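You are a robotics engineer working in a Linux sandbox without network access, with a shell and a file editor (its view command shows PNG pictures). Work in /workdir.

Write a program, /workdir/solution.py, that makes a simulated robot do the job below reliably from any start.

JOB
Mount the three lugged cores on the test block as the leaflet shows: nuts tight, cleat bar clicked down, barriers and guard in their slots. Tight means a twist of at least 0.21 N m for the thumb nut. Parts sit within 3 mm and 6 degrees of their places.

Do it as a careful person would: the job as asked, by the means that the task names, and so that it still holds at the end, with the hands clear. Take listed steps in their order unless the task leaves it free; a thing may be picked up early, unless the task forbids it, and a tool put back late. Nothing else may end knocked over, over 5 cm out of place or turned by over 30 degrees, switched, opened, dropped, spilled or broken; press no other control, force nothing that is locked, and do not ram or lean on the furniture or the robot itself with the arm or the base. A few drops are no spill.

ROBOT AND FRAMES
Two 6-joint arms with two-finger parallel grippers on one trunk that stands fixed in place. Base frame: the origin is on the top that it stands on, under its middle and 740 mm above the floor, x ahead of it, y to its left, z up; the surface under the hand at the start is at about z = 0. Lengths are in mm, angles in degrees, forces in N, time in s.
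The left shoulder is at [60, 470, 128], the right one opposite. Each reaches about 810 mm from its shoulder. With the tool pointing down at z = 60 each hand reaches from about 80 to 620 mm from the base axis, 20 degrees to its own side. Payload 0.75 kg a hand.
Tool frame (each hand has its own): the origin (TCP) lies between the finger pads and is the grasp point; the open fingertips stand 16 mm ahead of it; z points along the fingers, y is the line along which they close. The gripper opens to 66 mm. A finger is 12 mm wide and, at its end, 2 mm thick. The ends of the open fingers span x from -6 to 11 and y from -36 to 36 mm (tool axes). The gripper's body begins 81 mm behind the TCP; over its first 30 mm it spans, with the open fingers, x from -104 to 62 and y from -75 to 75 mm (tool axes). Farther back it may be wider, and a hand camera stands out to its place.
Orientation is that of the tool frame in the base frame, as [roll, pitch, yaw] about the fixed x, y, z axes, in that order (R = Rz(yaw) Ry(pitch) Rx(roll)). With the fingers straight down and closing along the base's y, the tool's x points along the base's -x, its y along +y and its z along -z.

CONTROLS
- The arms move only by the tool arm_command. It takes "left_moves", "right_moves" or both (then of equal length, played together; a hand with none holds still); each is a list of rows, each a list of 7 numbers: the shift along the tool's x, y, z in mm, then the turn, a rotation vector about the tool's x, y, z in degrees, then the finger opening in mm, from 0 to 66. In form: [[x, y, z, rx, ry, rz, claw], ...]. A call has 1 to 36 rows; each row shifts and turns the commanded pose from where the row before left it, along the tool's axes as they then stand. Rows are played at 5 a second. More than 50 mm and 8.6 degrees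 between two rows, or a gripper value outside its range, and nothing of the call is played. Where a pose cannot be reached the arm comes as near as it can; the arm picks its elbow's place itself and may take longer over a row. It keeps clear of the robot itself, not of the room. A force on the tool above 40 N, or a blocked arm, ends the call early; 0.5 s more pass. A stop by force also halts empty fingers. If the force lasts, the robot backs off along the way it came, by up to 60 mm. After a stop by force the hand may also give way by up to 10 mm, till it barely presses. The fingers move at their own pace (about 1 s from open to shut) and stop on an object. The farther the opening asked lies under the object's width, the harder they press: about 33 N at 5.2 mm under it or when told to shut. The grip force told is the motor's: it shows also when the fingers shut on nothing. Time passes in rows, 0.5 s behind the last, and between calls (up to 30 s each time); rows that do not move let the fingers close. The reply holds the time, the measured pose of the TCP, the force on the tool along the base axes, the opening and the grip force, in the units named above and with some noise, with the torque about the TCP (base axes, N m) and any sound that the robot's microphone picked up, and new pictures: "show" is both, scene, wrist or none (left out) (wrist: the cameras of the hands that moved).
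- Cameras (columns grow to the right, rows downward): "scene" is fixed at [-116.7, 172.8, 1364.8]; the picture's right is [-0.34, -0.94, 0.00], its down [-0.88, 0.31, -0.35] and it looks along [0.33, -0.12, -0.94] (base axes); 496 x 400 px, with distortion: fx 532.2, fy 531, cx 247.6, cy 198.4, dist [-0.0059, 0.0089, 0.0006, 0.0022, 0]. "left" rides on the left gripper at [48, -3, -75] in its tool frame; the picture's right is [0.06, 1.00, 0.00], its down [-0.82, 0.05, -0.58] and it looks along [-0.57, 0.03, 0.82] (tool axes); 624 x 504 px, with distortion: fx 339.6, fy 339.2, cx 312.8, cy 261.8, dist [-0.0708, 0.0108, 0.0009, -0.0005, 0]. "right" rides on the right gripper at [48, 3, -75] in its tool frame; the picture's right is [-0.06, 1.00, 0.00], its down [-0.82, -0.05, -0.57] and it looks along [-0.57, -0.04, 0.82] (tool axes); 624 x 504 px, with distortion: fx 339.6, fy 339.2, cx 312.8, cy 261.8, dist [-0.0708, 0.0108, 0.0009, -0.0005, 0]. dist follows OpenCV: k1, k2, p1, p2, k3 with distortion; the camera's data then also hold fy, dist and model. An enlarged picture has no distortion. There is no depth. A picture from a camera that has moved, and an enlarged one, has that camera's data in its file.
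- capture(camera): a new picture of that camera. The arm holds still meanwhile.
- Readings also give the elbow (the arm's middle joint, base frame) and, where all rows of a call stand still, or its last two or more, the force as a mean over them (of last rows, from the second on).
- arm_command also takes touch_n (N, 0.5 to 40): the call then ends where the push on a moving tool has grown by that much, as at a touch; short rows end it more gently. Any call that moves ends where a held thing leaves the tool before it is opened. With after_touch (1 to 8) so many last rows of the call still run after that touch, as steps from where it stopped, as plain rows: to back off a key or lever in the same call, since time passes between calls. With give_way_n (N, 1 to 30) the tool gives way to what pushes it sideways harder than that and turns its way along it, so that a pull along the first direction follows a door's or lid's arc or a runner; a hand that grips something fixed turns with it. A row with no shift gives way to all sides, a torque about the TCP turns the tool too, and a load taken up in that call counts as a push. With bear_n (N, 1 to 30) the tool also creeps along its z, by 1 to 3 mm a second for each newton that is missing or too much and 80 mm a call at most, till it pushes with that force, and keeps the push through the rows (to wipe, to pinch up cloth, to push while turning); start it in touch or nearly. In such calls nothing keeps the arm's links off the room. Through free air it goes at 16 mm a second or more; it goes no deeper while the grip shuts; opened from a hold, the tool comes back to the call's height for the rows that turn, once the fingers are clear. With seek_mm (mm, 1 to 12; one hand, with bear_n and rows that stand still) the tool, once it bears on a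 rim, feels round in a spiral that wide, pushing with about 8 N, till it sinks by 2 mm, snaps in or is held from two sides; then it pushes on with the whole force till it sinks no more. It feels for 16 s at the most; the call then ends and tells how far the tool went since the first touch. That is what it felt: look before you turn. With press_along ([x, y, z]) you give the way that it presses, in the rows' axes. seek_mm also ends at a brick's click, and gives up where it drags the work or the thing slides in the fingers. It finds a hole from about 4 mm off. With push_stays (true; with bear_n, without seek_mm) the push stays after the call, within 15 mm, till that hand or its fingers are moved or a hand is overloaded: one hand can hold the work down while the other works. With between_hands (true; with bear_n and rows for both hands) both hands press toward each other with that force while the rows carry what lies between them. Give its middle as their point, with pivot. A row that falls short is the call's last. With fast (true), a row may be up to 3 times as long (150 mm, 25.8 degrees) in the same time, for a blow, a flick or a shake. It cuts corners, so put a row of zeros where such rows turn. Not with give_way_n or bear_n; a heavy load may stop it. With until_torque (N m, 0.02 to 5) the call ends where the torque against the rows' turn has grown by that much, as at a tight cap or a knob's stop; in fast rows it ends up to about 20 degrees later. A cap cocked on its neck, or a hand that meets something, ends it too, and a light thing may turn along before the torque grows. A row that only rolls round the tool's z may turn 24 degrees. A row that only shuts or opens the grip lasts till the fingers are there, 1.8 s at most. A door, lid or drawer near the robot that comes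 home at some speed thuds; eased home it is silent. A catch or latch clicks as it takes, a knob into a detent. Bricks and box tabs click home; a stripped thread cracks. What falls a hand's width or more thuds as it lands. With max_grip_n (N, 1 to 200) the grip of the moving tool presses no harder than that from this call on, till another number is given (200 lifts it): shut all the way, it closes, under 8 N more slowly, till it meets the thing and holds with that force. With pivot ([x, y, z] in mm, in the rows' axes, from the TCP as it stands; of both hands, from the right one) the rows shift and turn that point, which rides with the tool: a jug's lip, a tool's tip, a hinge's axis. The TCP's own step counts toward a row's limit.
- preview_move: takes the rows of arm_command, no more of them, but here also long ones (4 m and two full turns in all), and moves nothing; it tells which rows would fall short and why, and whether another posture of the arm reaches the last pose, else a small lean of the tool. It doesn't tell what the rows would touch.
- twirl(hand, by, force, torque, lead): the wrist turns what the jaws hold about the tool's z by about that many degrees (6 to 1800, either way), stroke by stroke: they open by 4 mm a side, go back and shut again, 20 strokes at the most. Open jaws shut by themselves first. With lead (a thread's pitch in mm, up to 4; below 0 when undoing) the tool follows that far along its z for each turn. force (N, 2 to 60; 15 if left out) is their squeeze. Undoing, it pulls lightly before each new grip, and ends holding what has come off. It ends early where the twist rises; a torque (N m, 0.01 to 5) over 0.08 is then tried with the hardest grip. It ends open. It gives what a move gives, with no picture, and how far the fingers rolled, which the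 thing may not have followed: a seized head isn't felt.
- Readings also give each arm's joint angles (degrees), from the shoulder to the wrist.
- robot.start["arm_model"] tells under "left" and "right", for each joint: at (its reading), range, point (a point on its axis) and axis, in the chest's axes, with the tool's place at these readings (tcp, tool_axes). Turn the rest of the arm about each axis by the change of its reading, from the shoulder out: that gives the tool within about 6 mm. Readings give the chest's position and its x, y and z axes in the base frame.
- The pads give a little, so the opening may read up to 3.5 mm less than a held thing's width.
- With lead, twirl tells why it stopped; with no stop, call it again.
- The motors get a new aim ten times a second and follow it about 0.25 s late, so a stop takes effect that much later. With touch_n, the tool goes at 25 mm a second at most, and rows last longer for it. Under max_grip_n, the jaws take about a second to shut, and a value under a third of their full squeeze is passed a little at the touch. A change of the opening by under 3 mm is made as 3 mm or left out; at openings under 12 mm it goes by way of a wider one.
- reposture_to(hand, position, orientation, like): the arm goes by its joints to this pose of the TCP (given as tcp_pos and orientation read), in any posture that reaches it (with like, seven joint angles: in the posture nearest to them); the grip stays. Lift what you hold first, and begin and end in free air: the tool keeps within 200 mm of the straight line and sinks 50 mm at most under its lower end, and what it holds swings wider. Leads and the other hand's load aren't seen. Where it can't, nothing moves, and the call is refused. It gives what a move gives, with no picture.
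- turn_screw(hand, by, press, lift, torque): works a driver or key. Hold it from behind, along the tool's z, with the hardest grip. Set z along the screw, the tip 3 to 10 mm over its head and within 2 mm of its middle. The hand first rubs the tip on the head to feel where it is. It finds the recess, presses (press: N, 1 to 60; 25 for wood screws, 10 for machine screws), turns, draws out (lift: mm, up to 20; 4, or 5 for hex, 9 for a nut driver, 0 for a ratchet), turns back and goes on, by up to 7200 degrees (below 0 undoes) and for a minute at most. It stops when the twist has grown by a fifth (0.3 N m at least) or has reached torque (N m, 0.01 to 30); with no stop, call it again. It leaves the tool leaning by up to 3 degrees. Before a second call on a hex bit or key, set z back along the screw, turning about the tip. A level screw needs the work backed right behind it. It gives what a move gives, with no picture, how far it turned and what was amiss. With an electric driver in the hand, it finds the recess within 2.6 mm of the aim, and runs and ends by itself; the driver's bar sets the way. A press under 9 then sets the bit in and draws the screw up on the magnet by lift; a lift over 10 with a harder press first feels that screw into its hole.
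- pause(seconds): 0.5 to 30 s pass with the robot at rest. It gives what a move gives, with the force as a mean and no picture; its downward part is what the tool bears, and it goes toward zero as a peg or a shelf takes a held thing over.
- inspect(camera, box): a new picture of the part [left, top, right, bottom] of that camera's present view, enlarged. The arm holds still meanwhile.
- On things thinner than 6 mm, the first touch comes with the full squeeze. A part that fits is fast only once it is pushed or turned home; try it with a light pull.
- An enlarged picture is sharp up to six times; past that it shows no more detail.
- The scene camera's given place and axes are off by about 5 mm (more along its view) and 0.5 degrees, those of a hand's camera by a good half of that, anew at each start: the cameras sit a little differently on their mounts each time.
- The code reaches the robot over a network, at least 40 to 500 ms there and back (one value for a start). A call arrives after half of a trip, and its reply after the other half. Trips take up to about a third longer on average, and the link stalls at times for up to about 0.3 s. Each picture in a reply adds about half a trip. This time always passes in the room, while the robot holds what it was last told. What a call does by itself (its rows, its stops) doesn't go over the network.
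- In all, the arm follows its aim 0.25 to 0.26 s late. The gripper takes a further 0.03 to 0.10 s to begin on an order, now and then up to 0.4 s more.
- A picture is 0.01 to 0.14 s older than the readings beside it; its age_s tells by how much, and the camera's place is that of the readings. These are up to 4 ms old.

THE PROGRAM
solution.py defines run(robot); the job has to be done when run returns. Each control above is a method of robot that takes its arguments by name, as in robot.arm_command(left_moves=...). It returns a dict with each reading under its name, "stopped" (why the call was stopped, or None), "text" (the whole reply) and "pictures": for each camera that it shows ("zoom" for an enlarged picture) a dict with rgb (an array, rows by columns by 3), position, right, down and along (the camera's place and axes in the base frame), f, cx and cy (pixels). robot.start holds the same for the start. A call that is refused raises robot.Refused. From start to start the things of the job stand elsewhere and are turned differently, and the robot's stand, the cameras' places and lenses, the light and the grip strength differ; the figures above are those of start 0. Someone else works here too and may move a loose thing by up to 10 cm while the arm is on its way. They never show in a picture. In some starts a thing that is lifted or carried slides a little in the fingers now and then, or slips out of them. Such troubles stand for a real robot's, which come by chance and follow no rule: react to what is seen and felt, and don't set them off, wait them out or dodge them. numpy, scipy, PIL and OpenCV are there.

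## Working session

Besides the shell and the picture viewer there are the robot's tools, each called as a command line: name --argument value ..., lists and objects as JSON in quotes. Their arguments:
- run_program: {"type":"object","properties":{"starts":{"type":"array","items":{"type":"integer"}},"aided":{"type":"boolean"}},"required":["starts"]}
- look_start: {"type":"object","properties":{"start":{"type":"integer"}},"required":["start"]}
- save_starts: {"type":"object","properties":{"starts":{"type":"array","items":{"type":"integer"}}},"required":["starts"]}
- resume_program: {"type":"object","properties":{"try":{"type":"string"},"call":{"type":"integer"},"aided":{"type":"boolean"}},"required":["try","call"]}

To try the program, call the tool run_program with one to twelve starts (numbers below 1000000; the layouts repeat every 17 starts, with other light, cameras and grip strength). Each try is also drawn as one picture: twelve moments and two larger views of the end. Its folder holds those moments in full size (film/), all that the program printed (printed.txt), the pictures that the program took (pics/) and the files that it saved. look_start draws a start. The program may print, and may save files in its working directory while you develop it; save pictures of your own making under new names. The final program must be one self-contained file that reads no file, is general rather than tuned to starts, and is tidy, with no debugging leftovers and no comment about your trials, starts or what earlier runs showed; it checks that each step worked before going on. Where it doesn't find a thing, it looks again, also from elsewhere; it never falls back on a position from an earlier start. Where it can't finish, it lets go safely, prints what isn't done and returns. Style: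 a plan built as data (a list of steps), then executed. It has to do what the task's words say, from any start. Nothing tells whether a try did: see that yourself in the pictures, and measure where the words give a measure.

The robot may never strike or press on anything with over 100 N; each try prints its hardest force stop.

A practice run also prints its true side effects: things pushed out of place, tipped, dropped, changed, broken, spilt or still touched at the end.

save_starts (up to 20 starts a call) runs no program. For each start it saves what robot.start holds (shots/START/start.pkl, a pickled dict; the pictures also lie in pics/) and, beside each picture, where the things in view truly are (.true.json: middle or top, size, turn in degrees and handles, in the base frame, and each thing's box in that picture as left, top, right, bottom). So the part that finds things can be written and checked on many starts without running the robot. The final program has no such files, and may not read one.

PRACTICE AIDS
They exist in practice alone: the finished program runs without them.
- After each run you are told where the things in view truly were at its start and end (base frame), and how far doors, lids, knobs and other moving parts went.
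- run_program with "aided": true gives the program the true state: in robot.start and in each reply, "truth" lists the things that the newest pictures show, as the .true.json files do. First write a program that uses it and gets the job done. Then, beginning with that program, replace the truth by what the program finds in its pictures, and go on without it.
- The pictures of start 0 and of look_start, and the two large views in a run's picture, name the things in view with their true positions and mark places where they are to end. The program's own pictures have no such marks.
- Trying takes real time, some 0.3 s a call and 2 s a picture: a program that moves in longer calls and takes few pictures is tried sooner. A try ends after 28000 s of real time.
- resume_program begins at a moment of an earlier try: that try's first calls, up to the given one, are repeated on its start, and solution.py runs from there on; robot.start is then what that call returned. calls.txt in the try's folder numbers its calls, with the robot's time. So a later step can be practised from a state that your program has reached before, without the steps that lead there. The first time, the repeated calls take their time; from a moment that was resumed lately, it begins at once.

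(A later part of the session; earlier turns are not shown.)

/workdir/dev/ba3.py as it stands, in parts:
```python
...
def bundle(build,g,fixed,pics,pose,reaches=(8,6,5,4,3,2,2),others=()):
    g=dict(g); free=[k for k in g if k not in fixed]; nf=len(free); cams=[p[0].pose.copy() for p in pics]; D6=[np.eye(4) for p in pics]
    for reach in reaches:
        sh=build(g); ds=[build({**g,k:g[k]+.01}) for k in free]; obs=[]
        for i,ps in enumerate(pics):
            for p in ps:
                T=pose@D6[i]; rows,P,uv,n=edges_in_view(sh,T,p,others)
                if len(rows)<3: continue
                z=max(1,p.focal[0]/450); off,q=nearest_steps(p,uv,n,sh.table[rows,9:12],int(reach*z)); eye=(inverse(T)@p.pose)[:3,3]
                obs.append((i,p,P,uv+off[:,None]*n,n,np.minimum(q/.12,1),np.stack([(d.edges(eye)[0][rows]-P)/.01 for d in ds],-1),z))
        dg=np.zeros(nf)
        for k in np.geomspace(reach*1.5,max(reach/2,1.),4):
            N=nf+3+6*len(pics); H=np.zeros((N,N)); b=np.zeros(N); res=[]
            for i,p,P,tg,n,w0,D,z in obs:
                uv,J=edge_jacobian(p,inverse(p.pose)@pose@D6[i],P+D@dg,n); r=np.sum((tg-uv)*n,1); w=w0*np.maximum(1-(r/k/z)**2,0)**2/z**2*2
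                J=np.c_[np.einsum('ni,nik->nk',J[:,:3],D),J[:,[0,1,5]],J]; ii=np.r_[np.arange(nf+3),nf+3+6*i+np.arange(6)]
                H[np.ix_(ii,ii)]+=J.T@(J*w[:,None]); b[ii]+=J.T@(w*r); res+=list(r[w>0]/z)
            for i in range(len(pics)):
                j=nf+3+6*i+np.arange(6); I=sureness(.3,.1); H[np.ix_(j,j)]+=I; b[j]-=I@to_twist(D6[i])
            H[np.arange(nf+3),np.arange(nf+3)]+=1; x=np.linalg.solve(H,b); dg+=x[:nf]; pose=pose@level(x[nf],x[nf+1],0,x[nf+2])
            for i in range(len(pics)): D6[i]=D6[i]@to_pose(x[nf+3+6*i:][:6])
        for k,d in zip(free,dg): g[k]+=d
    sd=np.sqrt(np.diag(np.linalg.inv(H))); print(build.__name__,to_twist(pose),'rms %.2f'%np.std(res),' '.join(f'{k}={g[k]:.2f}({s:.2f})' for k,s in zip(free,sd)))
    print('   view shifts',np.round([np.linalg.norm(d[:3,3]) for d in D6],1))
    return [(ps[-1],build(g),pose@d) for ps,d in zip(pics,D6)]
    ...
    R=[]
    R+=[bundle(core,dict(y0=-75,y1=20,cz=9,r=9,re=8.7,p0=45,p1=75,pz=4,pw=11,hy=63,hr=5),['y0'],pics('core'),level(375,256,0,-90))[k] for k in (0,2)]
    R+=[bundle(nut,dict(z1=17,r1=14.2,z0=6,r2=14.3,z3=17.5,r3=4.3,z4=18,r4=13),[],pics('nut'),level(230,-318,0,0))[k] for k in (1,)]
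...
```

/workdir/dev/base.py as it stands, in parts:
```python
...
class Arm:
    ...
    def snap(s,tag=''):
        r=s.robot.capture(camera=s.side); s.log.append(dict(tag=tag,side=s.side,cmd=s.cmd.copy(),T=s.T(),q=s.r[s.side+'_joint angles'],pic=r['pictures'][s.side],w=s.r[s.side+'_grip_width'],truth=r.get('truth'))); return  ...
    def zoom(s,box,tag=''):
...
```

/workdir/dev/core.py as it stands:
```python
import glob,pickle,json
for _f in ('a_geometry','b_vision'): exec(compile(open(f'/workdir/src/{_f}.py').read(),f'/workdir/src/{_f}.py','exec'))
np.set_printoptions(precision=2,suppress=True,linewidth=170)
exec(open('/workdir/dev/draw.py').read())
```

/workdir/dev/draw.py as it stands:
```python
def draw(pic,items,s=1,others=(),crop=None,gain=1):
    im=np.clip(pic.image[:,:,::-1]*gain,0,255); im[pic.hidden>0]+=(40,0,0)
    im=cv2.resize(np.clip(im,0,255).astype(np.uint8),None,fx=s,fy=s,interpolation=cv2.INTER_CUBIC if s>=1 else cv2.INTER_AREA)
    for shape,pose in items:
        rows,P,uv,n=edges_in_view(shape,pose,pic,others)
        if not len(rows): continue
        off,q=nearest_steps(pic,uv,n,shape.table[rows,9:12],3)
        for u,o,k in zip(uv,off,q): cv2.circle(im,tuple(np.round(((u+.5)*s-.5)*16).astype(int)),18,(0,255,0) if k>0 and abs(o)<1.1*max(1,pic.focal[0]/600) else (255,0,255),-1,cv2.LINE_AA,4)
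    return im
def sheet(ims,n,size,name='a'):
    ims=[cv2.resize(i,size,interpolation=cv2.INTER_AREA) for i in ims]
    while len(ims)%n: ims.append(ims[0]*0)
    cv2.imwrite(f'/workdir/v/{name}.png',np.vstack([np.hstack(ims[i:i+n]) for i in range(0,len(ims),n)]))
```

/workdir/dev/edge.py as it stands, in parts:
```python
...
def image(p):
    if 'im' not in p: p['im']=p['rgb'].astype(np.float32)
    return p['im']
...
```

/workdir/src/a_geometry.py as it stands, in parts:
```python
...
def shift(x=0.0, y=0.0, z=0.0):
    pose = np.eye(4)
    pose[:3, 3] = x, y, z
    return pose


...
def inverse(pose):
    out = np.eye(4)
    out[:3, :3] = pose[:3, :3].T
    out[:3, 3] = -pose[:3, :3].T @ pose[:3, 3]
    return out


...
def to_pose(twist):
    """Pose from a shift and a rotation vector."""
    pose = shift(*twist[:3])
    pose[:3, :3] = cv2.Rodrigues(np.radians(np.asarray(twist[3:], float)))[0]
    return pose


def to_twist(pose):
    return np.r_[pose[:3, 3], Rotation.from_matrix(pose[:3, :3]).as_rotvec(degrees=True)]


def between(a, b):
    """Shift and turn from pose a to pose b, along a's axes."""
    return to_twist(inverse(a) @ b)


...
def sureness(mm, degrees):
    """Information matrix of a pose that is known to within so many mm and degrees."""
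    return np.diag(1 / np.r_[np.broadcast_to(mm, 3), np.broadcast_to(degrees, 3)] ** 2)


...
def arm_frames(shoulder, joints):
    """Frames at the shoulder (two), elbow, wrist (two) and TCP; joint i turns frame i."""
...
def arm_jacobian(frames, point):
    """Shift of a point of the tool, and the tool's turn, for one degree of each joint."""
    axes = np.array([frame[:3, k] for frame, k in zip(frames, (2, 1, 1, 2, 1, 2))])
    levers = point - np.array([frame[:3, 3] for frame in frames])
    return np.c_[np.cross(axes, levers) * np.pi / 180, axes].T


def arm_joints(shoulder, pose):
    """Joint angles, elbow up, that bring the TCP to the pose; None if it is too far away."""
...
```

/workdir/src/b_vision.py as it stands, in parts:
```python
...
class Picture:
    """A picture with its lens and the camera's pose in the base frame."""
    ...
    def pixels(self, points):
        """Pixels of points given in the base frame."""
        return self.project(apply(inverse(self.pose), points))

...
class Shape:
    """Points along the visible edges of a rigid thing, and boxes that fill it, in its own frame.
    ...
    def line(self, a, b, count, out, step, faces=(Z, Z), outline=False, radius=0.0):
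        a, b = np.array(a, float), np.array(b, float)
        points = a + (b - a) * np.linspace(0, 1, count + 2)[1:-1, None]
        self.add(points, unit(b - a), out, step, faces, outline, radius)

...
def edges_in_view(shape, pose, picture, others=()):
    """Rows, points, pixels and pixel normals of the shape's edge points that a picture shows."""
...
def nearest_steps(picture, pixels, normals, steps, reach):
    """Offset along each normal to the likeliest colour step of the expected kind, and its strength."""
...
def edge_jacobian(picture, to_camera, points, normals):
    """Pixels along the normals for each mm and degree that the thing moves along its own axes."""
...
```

View /workdir/v/a.png

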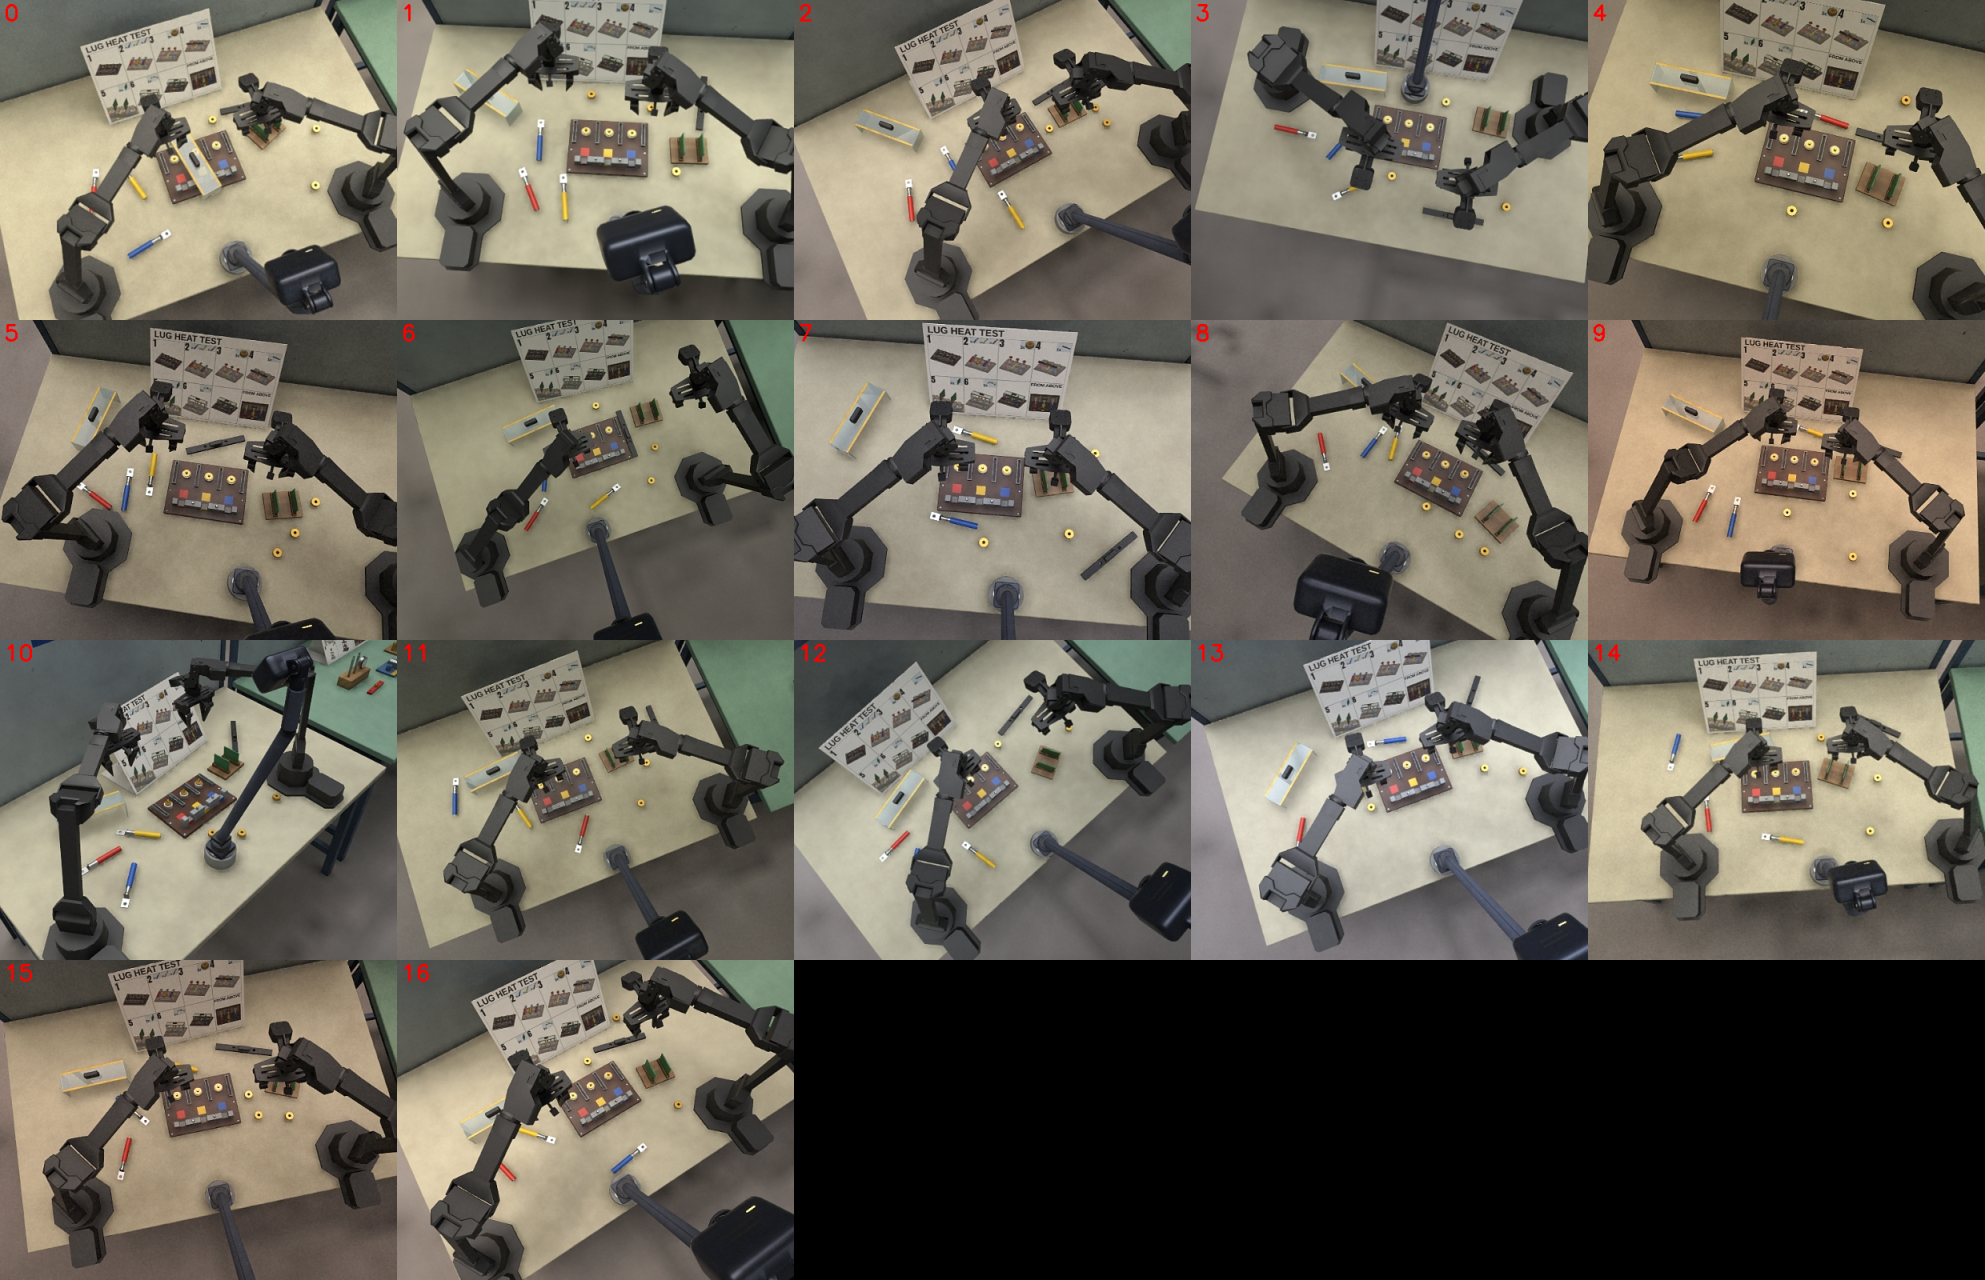

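View /workdir/v/b.png

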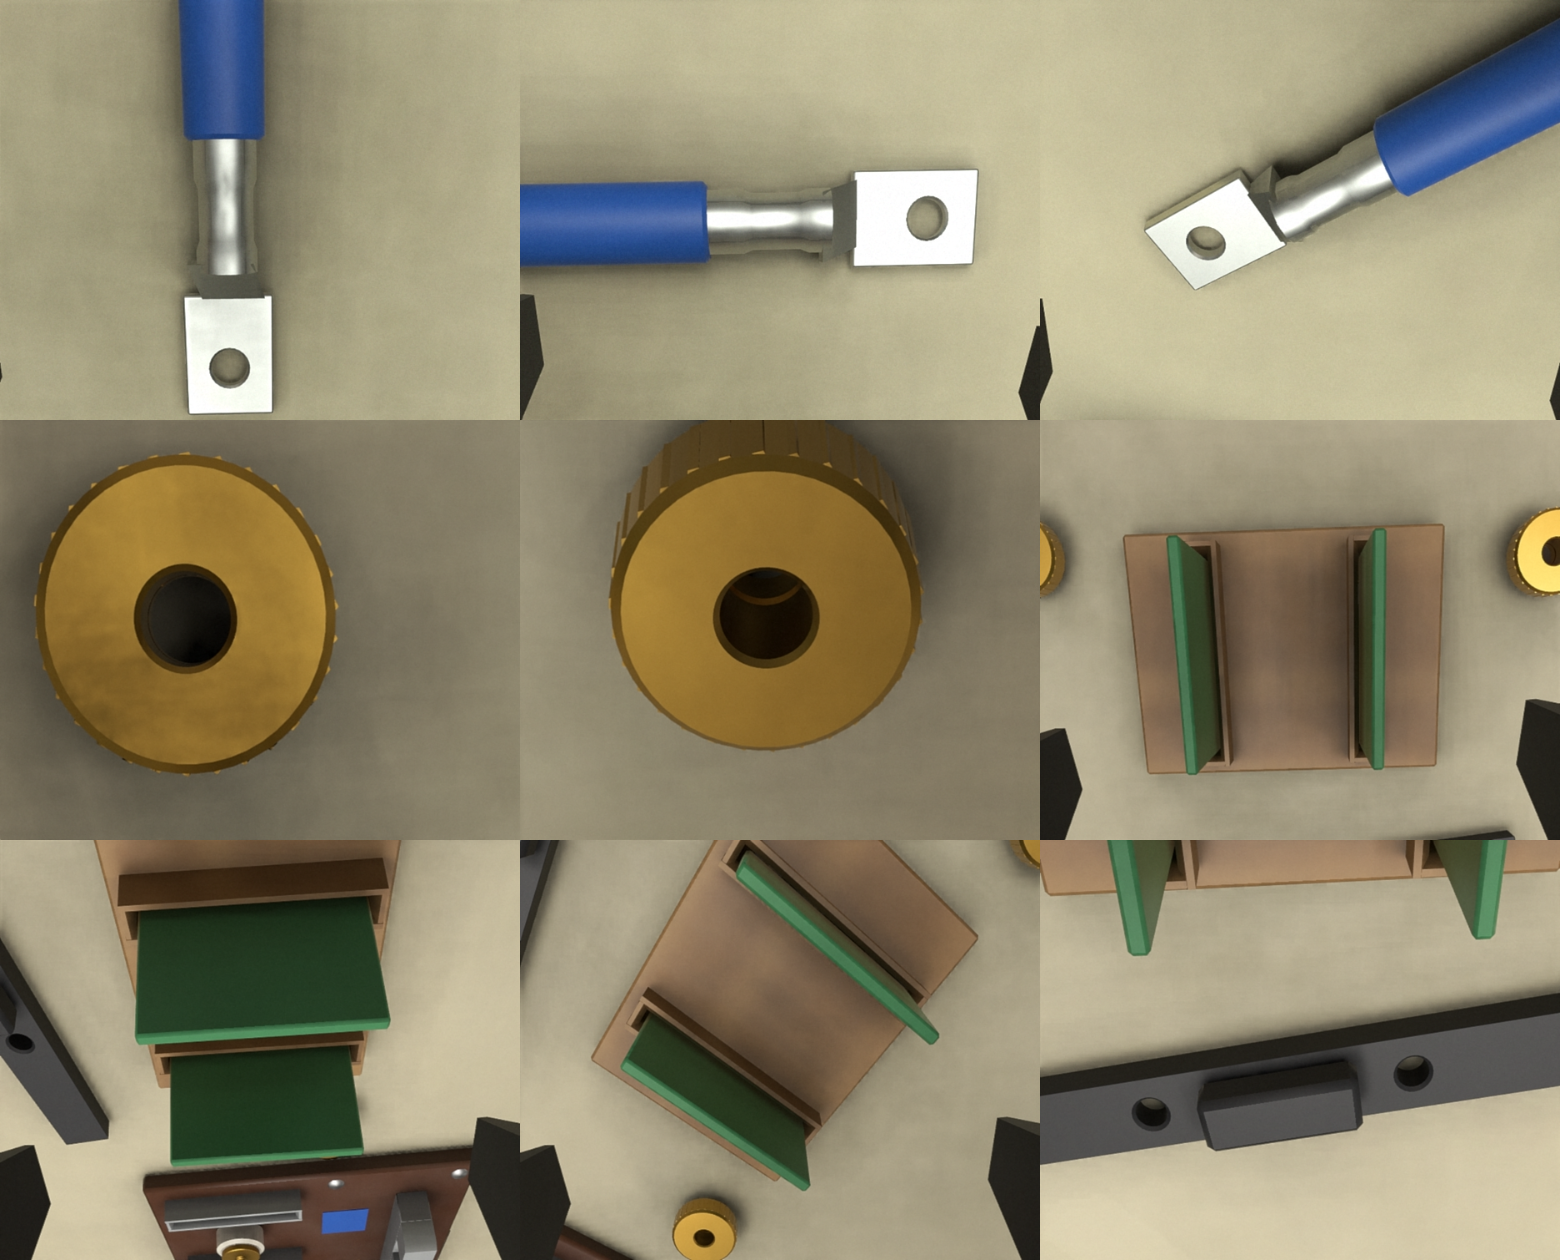

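```bash
cd /workdir/dev && cat > t1.py <<'E'
from core import *
F=pickle.load(open('fing.pkl','rb'))[1]; print([f['w'] for f in F])
sheet([np.clip(255*(F[k]['pic']['rgb'][:,:,::-1]/255.)**.55,0,255).astype(np.uint8) for k in (0,2,3,5,7,8)],3,(624,504),'b')
E
python3 t1.py 2>&1 | head -c 1500
```

```text
[65.9, 50.0, 35.9, 29.0, 22.1, 18.1, 10.1, 4.0, 0.0]
```

View /workdir/v/b.png

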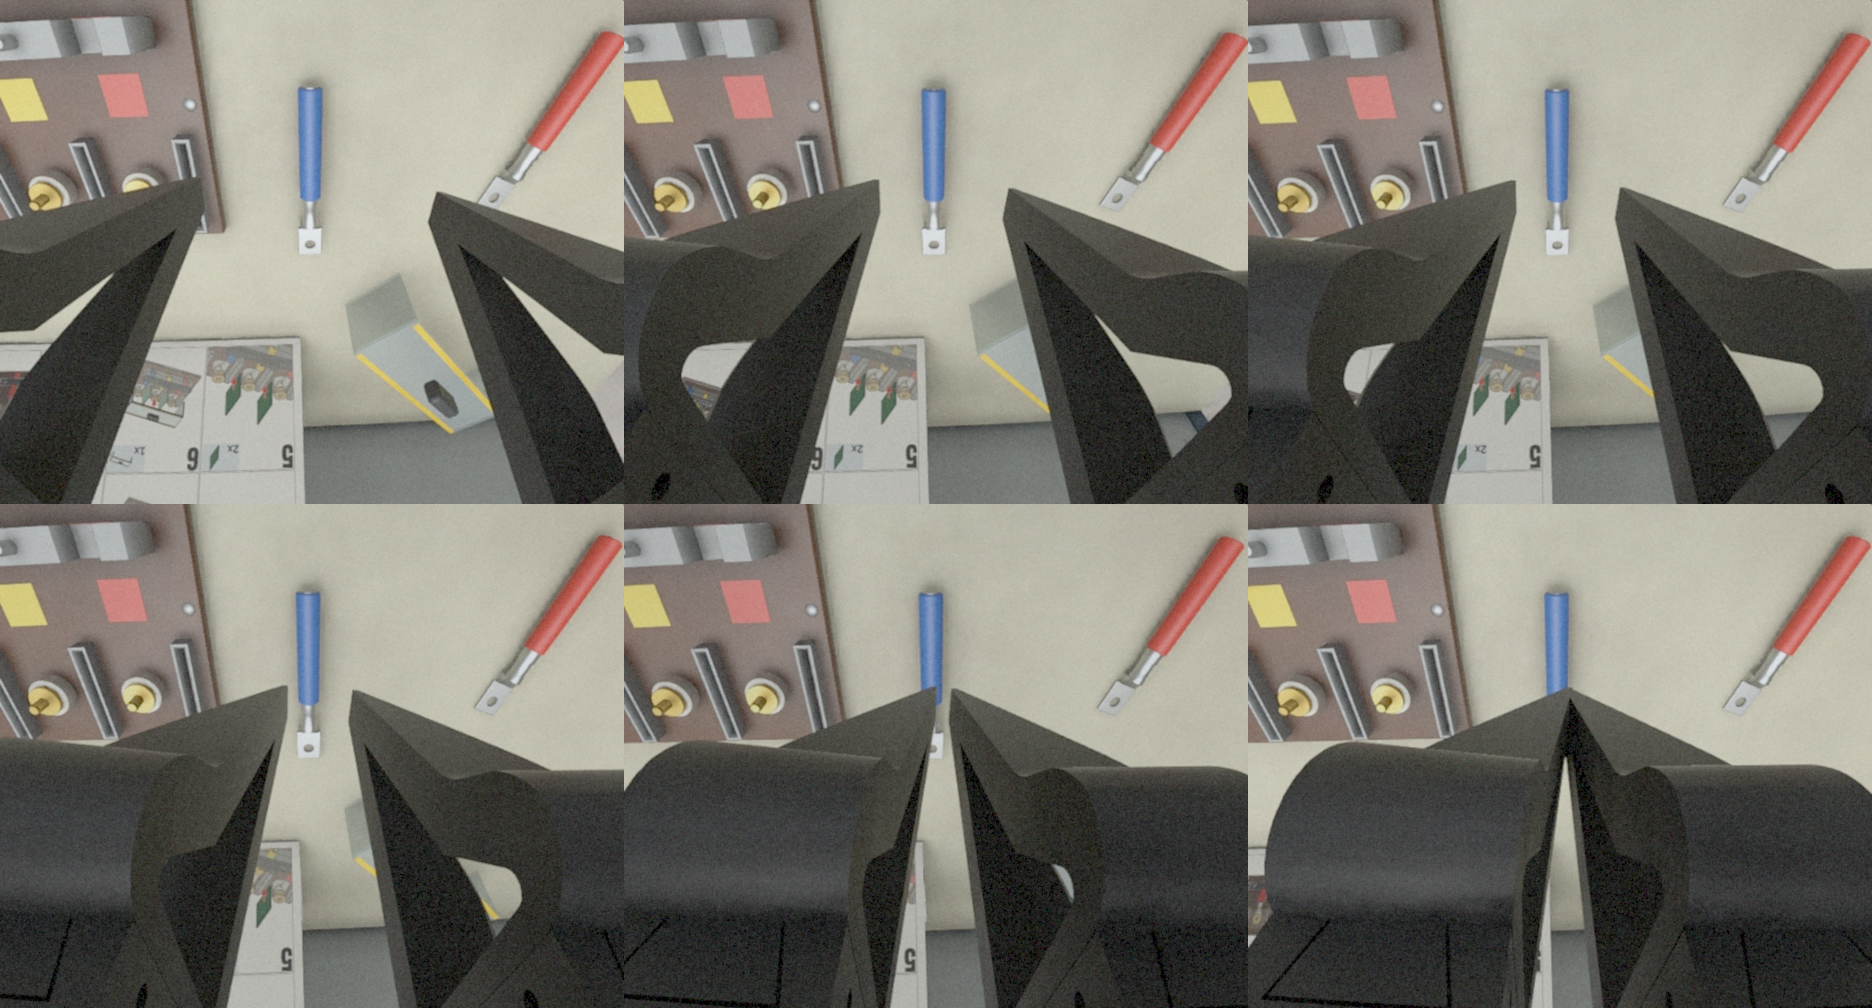

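```bash
cd /workdir/dev && cat > t2.py <<'E'
from core import *
SH={'left':np.array([60,470,128.]),'right':np.array([60,-470,128.])}
def rpose(r,s):
    T=shift(*r[s+'_tcp_pos']); T[:3,:3]=Rotation.from_euler('xyz',r[s+'_orientation'],degrees=True).as_matrix(); return T
def rjoints(r,s):
    k=-1 if s=='left' else 1; a=np.array(r[s+'_joint angles'])[[0,1,3,4,5,6]]*[k,1,1,k,1,k]
    fr=arm_frames(SH[s],a); T=fr[-1]; J=arm_jacobian(fr,T[:3,3]); M=rpose(r,s)
    e=np.r_[M[:3,3]-T[:3,3],T[:3,:3]@between(T,M)[3:]]; w=np.r_[[1/.12]*3,[1/.05]*3]
    return a+np.linalg.lstsq(np.r_[J*w[:,None],np.eye(6)/.04],np.r_[e*w,np.zeros(6)],rcond=None)[0],e
def series(calls,start):
    C={s:rpose(start,s) for s in SH}; out=[]; last={s:rjoints(start,s)[0] for s in SH}
    for k,kw,r,note in calls:
        if k!='arm_command': continue
        for s in SH:
            rows=kw.get(s+'_moves')
            if not rows: continue
            for row in rows: C[s]=C[s]@to_pose(row[:6])
            q,e=rjoints(r,s)
            if 'reach' in r['text'] or r['stopped']: return out
            fr=arm_frames(SH[s],q); J=arm_jacobian(fr,fr[-1][:3,3]); F=np.r_[r.get(s+'_mean force',r[s+'_ft_force']),r[s+'_torque']]
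            tau=J[:3].T@F[:3]*180/np.pi/1000+J[3:].T@F[3:]
            out.append((s,arm_joints(SH[s],C[s])-q,tau,q-last[s],q,e)); last[s]=q
    return out
if __name__=='__main__':
  for f,st in (('../runs/006_start2/log.pkl',2),('../runs/006_start4/log.pkl',4),('parts.pkl',2),('fing.pkl',19)):
    L=pickle.load(open(f,'rb'))
    if not isinstance(L,tuple): print(f,type(L),len(L)); continue
    c=L[0]; start=dict(c[0][2]); 
    S=pickle.load(open(f'../shots/{st%17}/start.pkl','rb'))
    O=series(c,S if st<17 else {**S,**{k:v for k,v in start.items() if k.startswith('left')}})
    for s in SH:
        o=[x for x in O if x[0]==s]
        if len(o)<8: continue
        E,T,D,Q,R=(np.array([x[i] for x in o]) for i in (1,2,3,4,5)); print(f,s,len(o),'fk res',R.mean(0),R.std(0))
        for j in range(6):
            A=np.c_[T[:,j],np.ones(len(o))]; p=np.linalg.lstsq(A,E[:,j],rcond=None)[0]; m=abs(D[:,j])>2
            print('  ',j,'deg/Nm %.2f off %.2f res %.3f'%(*p,np.std(E[:,j]-A@p)),'| e+ %.2f(%.2f) e- %.2f(%.2f) tau+ %.2f tau- %.2f'%(E[m&(D[:,j]>0),j].mean(),E[m&(D[:,j]>0),j].std(),E[m&(D[:,j]<0),j].mean(),E[m&(D[:,j]<0),j].std(),T[m&(D[:,j]>0),j].mean(),T[m&(D[:,j]<0),j].mean()))
E
python3 -W ignore t2.py 2>&1 | head -c 5000
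```

```text
Traceback (most recent call last):
  File "/workdir/dev/t2.py", line 28, in <module>
    c=L[0]; start=dict(c[0][2]);
                       ~~~~^^^
IndexError: invalid index to scalar variable.
```

```bash
cd /workdir/dev && python3 - <<'E'
s=open('t2.py').read()
s=s.replace("    c=L[0]; start","    if not isinstance(L[0],list) or not isinstance(L[0][0],tuple): print(f,[type(x) for x in L]); continue\n    c=L[0]; start")
open('t2.py','w').write(s)
E
python3 -W ignore t2.py 2>&1 | head -c 5000
```

```text
../runs/006_start2/log.pkl [<class 'numpy.ndarray'>, <class 'list'>]
../runs/006_start4/log.pkl [<class 'numpy.ndarray'>, <class 'list'>]
parts.pkl left 21 fk res [ 0.01 -0.    0.09 -0.01 -0.03  0.04] [0.2  0.23 0.24 0.04 0.06 0.04]
   0 deg/Nm -0.43 off -0.30 res 0.291 | e+ -0.00(0.19) e- -0.46(0.16) tau+ -0.18 tau- 0.20
   1 deg/Nm -0.11 off -0.10 res 0.481 | e+ 0.41(0.22) e- -0.49(0.46) tau+ 0.27 tau- 0.20
   2 deg/Nm -0.14 off -0.34 res 0.394 | e+ 0.09(0.25) e- -0.73(0.57) tau+ -2.54 tau- 2.78
   3 deg/Nm -0.29 off 0.58 res 0.271 | e+ 0.52(0.23) e- 0.57(0.36) tau+ 0.17 tau- -0.10
   4 deg/Nm 0.04 off 0.36 res 0.334 | e+ 0.41(0.38) e- 0.23(0.35) tau+ 0.57 tau- -0.71
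   5 deg/Nm -3.06 off -0.40 res 0.331 | e+ -0.05(0.40) e- -0.64(0.21) tau+ -0.09 tau- 0.08
parts.pkl right 30 fk res [ 0.02  0.05 -0.01  0.03  0.01 -0.05] [0.15 0.19 0.27 0.05 0.05 0.05]
   0 deg/Nm -0.31 off -0.76 res 0.645 | e+ -0.60(0.47) e- -0.88(0.77) tau+ 0.02 tau- 0.08
   1 deg/Nm 0.00 off -1.05 res 0.777 | e+ -0.91(0.38) e- -1.39(1.17) tau+ 0.49 tau- -0.05
   2 deg/Nm -0.02 off 0.60 res 0.614 | e+ 0.62(0.81) e- 0.70(0.40) tau+ -2.25 tau- 2.86
   3 deg/Nm -0.52 off -0.14 res 0.457 | e+ -0.20(0.58) e- -0.23(0.24) tau+ 0.20 tau- -0.10
   4 deg/Nm -0.12 off -0.23 res 0.447 | e+ -0.51(0.36) e- -0.03(0.53) tau+ 1.53 tau- -1.08
   5 deg/Nm -4.67 off 0.86 res 0.655 | e+ 1.37(0.94) e- 0.43(0.44) tau+ -0.12 tau- 0.11
fing.pkl left 75 fk res [ 0.04  0.    0.1  -0.   -0.04  0.03] [0.24 0.24 0.32 0.06 0.04 0.05]
   0 deg/Nm -0.10 off -0.18 res 0.138 | e+ -0.16(0.00) e- -0.24(0.00) tau+ -0.11 tau- 0.16
   1 deg/Nm -0.19 off 0.17 res 0.249 | e+ 0.52(0.00) e- 0.06(0.00) tau+ 1.23 tau- -0.07
   2 deg/Nm 0.02 off 0.33 res 0.419 | e+ -0.13(0.00) e- -0.33(0.00) tau+ -2.94 tau- 3.54
   3 deg/Nm -0.60 off 0.06 res 0.180 | e+ nan(nan) e- nan(nan) tau+ nan tau- nan
   4 deg/Nm -0.16 off -0.34 res 0.354 | e+ nan(nan) e- -0.19(0.23) tau+ nan tau- 0.22
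   5 deg/Nm -0.57 off -0.18 res 0.182 | e+ -0.09(0.00) e- -0.44(0.00) tau+ -0.12 tau- 0.12
```

```bash
cd /workdir/dev && cat > ba4.py <<'E'
from core import *
from t2 import rpose
def fing(g,w):
    globals().update(g); s=Shape()
    for k in (-1,1):
        y=w/2+y0
        A=np.array([xa,k*y,16]); B=np.array([xb,k*(y+yb),16]); A2=np.array([xa,k*(y+th),16])
        s.line(A,B,8,k*-Y,DARK,(-Z,-Z))
        s.line(B,B+[rx,k*ry,-55],24,k*-Y,DARK,(X,X))
        s.line(A2,A2+np.array([fx,k*fy,-30]),16,X,DARK,(-k*Y-Z,-k*Y-Z))
        s.line(A,A2,2,X,DARK,(-Z,-Z))
    return s
F=pickle.load(open('fing.pkl','rb'))[1]
groups=[[(Picture(f['pic']),f['T'],f['w']) for f in F[:7]]]
for k in range(17):
    S=pickle.load(open(f'../shots/{k}/start.pkl','rb'))
    for s in ('left','right'): groups.append([(Picture(S['pictures'][s]),rpose(S,s),S[s+'_grip_width'])])
for G in groups:
    for p,T,w in G: p.pose=inverse(T)@p.pose
g=dict(xa=7.5,xb=-4.5,y0=0,yb=0,th=2,rx=-15,ry=2,fx=8,fy=14)
def coarse(p,sh):
    rows,P,uv,n=edges_in_view(sh,np.eye(4),p); im=cv2.GaussianBlur(np.log(p.image.mean(2)+20),(0,0),2); gx,gy=cv2.Sobel(im,-1,1,0),cv2.Sobel(im,-1,0,1)
    a=np.arange(-7,7.1,.7); D=np.array(list(itertools.product(a,a,a))); u=np.round(p.pixels(P+D[:,None])).astype(int); u0=u[...,0].clip(0,623); u1=u[...,1].clip(0,503)
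    return shift(*D[np.clip(gx[u1,u0]*n[:,0]+gy[u1,u0]*n[:,1],-.6,.6).sum(1).argmax()])
free=list(g); nf=len(free)
import sys
try: g=pickle.load(open('fing_g.pkl','rb'))
except: pass
D6=[coarse(G[0][0],fing(g,G[0][2])) for G in groups]
for reach in (20,14,10,8,6,5,4,3,2,2):
    obs=[]
    for i,G in enumerate(groups):
        for p,T,w in G:
            sh=fing(g,w); ds=[fing({**g,k:g[k]+.01},w) for k in free]; rows,P,uv,n=edges_in_view(sh,D6[i],p)
            off,q=nearest_steps(p,uv,n,sh.table[rows,9:12],reach); obs.append((i,p,P,uv+off[:,None]*n,n,np.minimum(q/.2,1),np.stack([(d.table[rows,:3]-P)/.01 for d in ds],-1)))
    dg=np.zeros(nf)
    for k in np.geomspace(reach*1.5,max(reach/2,1.),4):
        N=nf+6*len(groups); H=np.zeros((N,N)); b=np.zeros(N); res=[]
        for i,p,P,tg,n,w0,D in obs:
            uv,J=edge_jacobian(p,inverse(p.pose)@D6[i],P+D@dg,n); r=np.sum((tg-uv)*n,1); w=w0*np.maximum(1-(r/k)**2,0)**2*2
            J=np.c_[np.einsum('ni,nik->nk',J[:,:3],D),J]; ii=np.r_[np.arange(nf),nf+6*i+np.arange(6)]
            H[np.ix_(ii,ii)]+=J.T@(J*w[:,None]); b[ii]+=J.T@(w*r); res+=list(r[w>0])
        for i in range(len(groups)):
            j=nf+6*i+np.arange(6); I=sureness(2.5,.3); H[np.ix_(j,j)]+=I; b[j]-=I@to_twist(D6[i])
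        H[np.arange(nf),np.arange(nf)]+=.3; x=np.linalg.solve(H,b); dg+=x[:nf]
        for i in range(len(groups)): D6[i]=D6[i]@to_pose(x[nf+6*i:][:6])
    for k,d in zip(free,dg): g[k]+=d
sd=np.sqrt(np.diag(np.linalg.inv(H))); print('rms %.2f'%np.std(res),len(res),' '.join(f'{k}={g[k]:.2f}({s:.2f})' for k,s in zip(free,sd))); pickle.dump(g,open('fing_g.pkl','wb'))
E=np.array([to_twist(d) for d in D6]); print(E.mean(0),E.std(0)); print(E[[0,5,6,9,10]])
print([to_twist(G[0][0].pose) for G in groups[:5]])
sheet([draw(p,[(fing(g,w),D6[i])],gain=1.5) for i,j in ((0,0),(0,3),(0,6),(1,0),(2,0),(8,0)) for p,T,w in [groups[i][j]]],3,(624,504))
E
python3 ba4.py 2>&1 | head -c 2000;python3 ba4.py 2>&1 | head -c 2000
```

```text
rms 0.26 3997 xa=8.80(0.40) xb=-1.09(0.41) y0=0.02(0.04) yb=-0.05(0.04) th=1.65(0.08) rx=-19.75(0.20) ry=5.39(0.09) fx=5.56(0.12) fy=14.49(0.42)
[-0.   -0.09  0.27  0.03 -0.   -0.01] [2.03 2.02 2.48 0.19 0.14 0.21]
[[ 2.62  1.74 -2.02  0.13 -0.01  0.13]
 [ 0.58  0.47  2.14  0.09  0.09  0.2 ]
 [ 2.48 -1.31 -2.01  0.08 -0.07 -0.19]
 [ 1.89  2.28  2.56  0.05 -0.09 -0.1 ]
 [-0.95 -0.61  2.08 -0.09  0.13 -0.23]]
[array([ 47.44,  -2.37, -75.11, -28.18, -26.47,  83.62]), array([ 47.93,  -3.2 , -75.21, -28.1 , -26.42,  83.61]), array([ 47.3 ,   3.37, -75.48, -26.84, -28.5 ,  90.2 ]), array([ 47.68,  -3.61, -75.52, -28.18, -26.3 ,  83.63]), array([ 47.93,   3.41, -75.46, -26.9 , -28.37,  90.23])]
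rms 0.26 3997 xa=8.80(0.40) xb=-1.09(0.41) y0=0.02(0.04) yb=-0.05(0.04) th=1.65(0.08) rx=-19.75(0.20) ry=5.39(0.09) fx=5.57(0.12) fy=14.49(0.42)
[-0.   -0.09  0.27  0.03 -0.   -0.01] [2.03 2.02 2.48 0.19 0.14 0.21]
[[ 2.62  1.74 -2.02  0.14 -0.01  0.13]
 [ 0.58  0.47  2.14  0.09  0.09  0.2 ]
 [ 2.48 -1.31 -2.01  0.08 -0.07 -0.19]
 [ 1.89  2.28  2.56  0.05 -0.09 -0.1 ]
 [-0.95 -0.61  2.08 -0.09  0.13 -0.23]]
[array([ 47.44,  -2.37, -75.11, -28.18, -26.47,  83.62]), array([ 47.93,  -3.2 , -75.21, -28.1 , -26.42,  83.61]), array([ 47.3 ,   3.37, -75.48, -26.84, -28.5 ,  90.2 ]), array([ 47.68,  -3.61, -75.52, -28.18, -26.3 ,  83.63]), array([ 47.93,   3.41, -75.46, -26.9 , -28.37,  90.23])]
```

View /workdir/v/a.png

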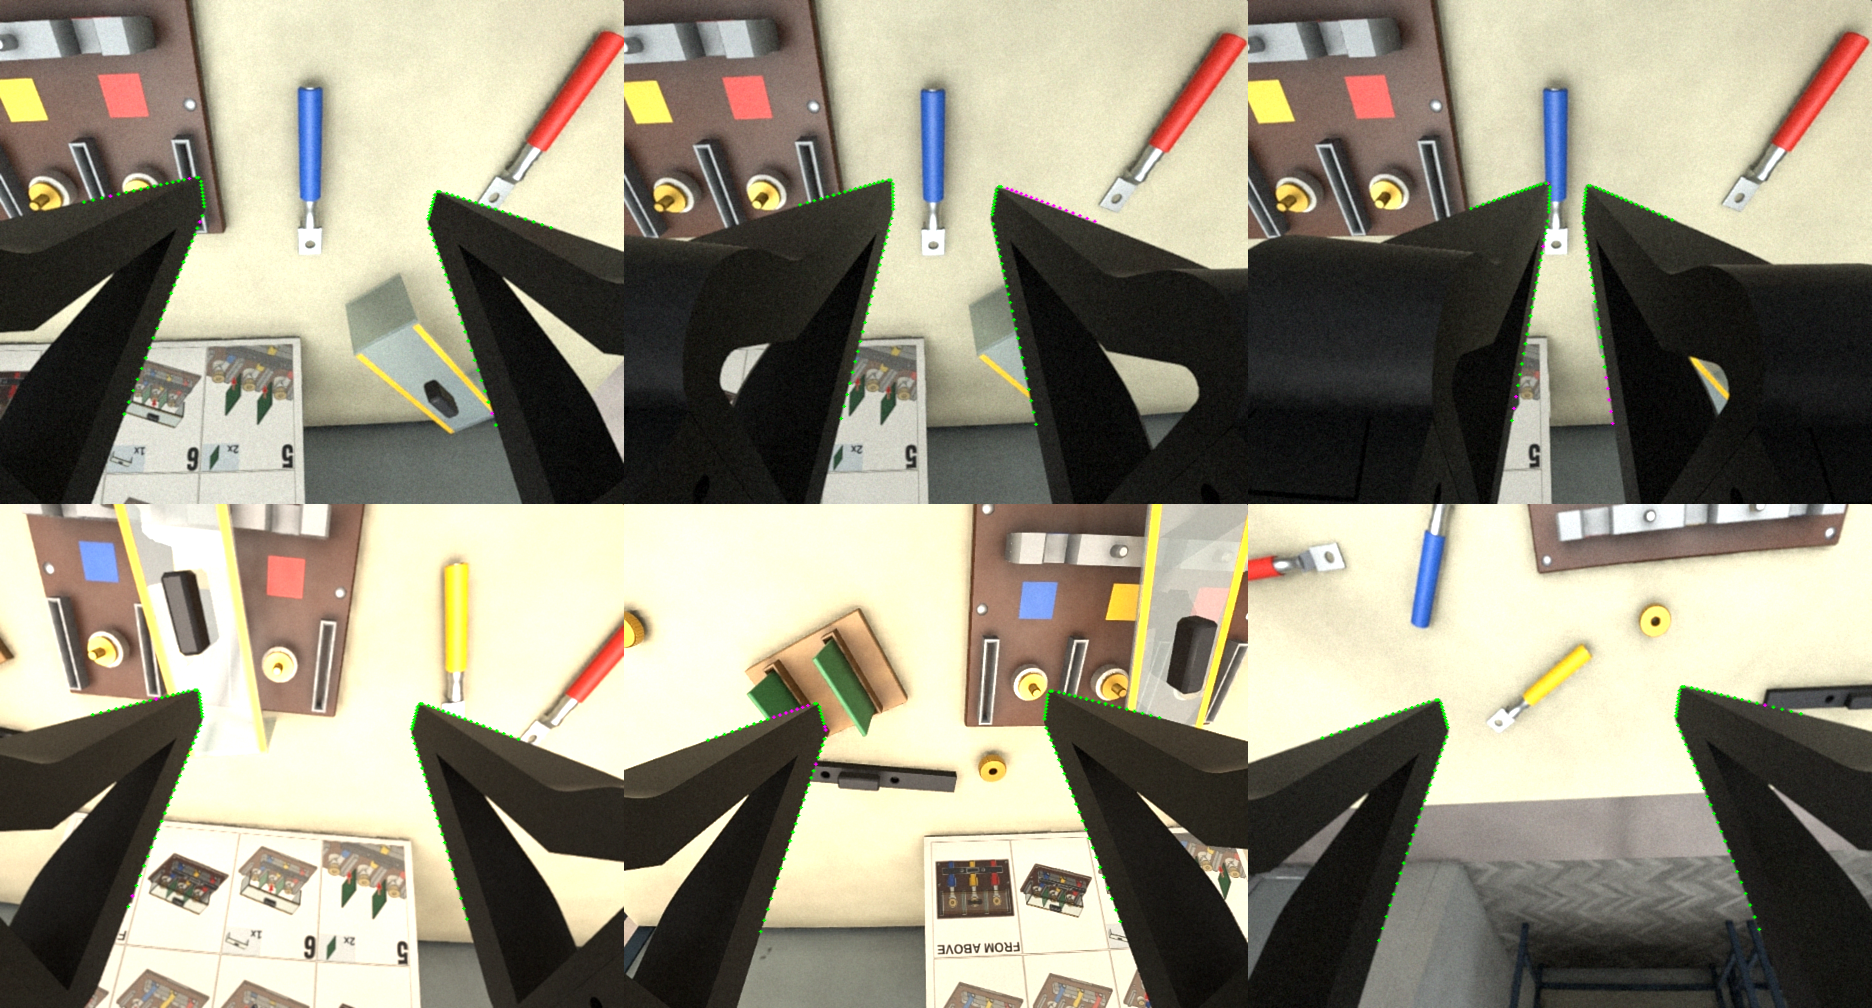

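```bash
cd /workdir/dev
sed -i 's/dict(y0=-75,y1=20,/dict(y0=-74,y1=10,/; s/,\[.y0.\],pics(.core.)/,["hy"],pics("core")/' ba3.py && python3 ba3.py 2>&1 | head -c 3000
```

```text
core [374.63 257.27   0.     0.     0.   -89.83] rms 0.34 y0=-74.82(0.22) y1=10.52(0.10) cz=8.84(0.28) r=8.83(0.02) re=8.27(0.09) p0=45.90(0.07) p1=74.47(0.06) pz=3.34(0.29) pw=10.59(0.03) hr=5.04(0.03)
   view shifts [0.2 0.2 0.3 0.1 0.1 0.5]
core [374.63 257.27   0.     0.     0.   -89.83] rms 0.34 y0=-74.82(0.22) y1=10.52(0.10) cz=8.84(0.28) r=8.83(0.02) re=8.27(0.09) p0=45.90(0.07) p1=74.47(0.06) pz=3.34(0.29) pw=10.59(0.03) hr=5.04(0.03)
   view shifts [0.2 0.2 0.3 0.1 0.1 0.5]
nut [ 228.28 -316.74    0.      0.      0.     12.08] rms 0.43 z1=16.84(0.27) r1=14.38(0.05) z0=6.35(0.28) r2=14.71(0.06) z3=17.54(0.26) r3=4.68(0.04) z4=17.84(0.26) r4=13.54(0.04)
   view shifts [0.3 0.1 0.2 0.2]
bar [ 442.16 -231.3     0.      0.      0.     94.31] rms 0.25 bx=104.50(0.20) by=10.97(0.02) b0=0.51(0.37) bz=11.09(0.34) hz=24.14(0.34) hx=20.04(0.06) hy=6.05(0.03) ox=37.48(0.07) orr=5.50(0.02)
   view shifts [0.2 0.1 0.2 0.2 0.1]
guard [ 588.09  395.41    0.     -0.     -0.   -140.8 ] rms 0.14 sy=31.00(0.08) sz=68.92(0.47) sx=111.89(0.34) sw=3.02(0.02) hx=24.90(0.17) hy=7.93(0.10) h0=68.70(0.52) hz=92.78(0.48) hc=3.08(0.32)
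   view shifts [0.1 0.1]
barrier [ 344.66 -188.65   12.     -0.     -0.    -92.49] rms 0.38 tx=1.85(0.07) ty=34.49(0.09) tz=58.85(0.30) tc=-0.43(0.17) fx=1.35(0.04) fy=35.26(1.00)
   view shifts [0.1 0.5 0.4 0.4 0.1]
```

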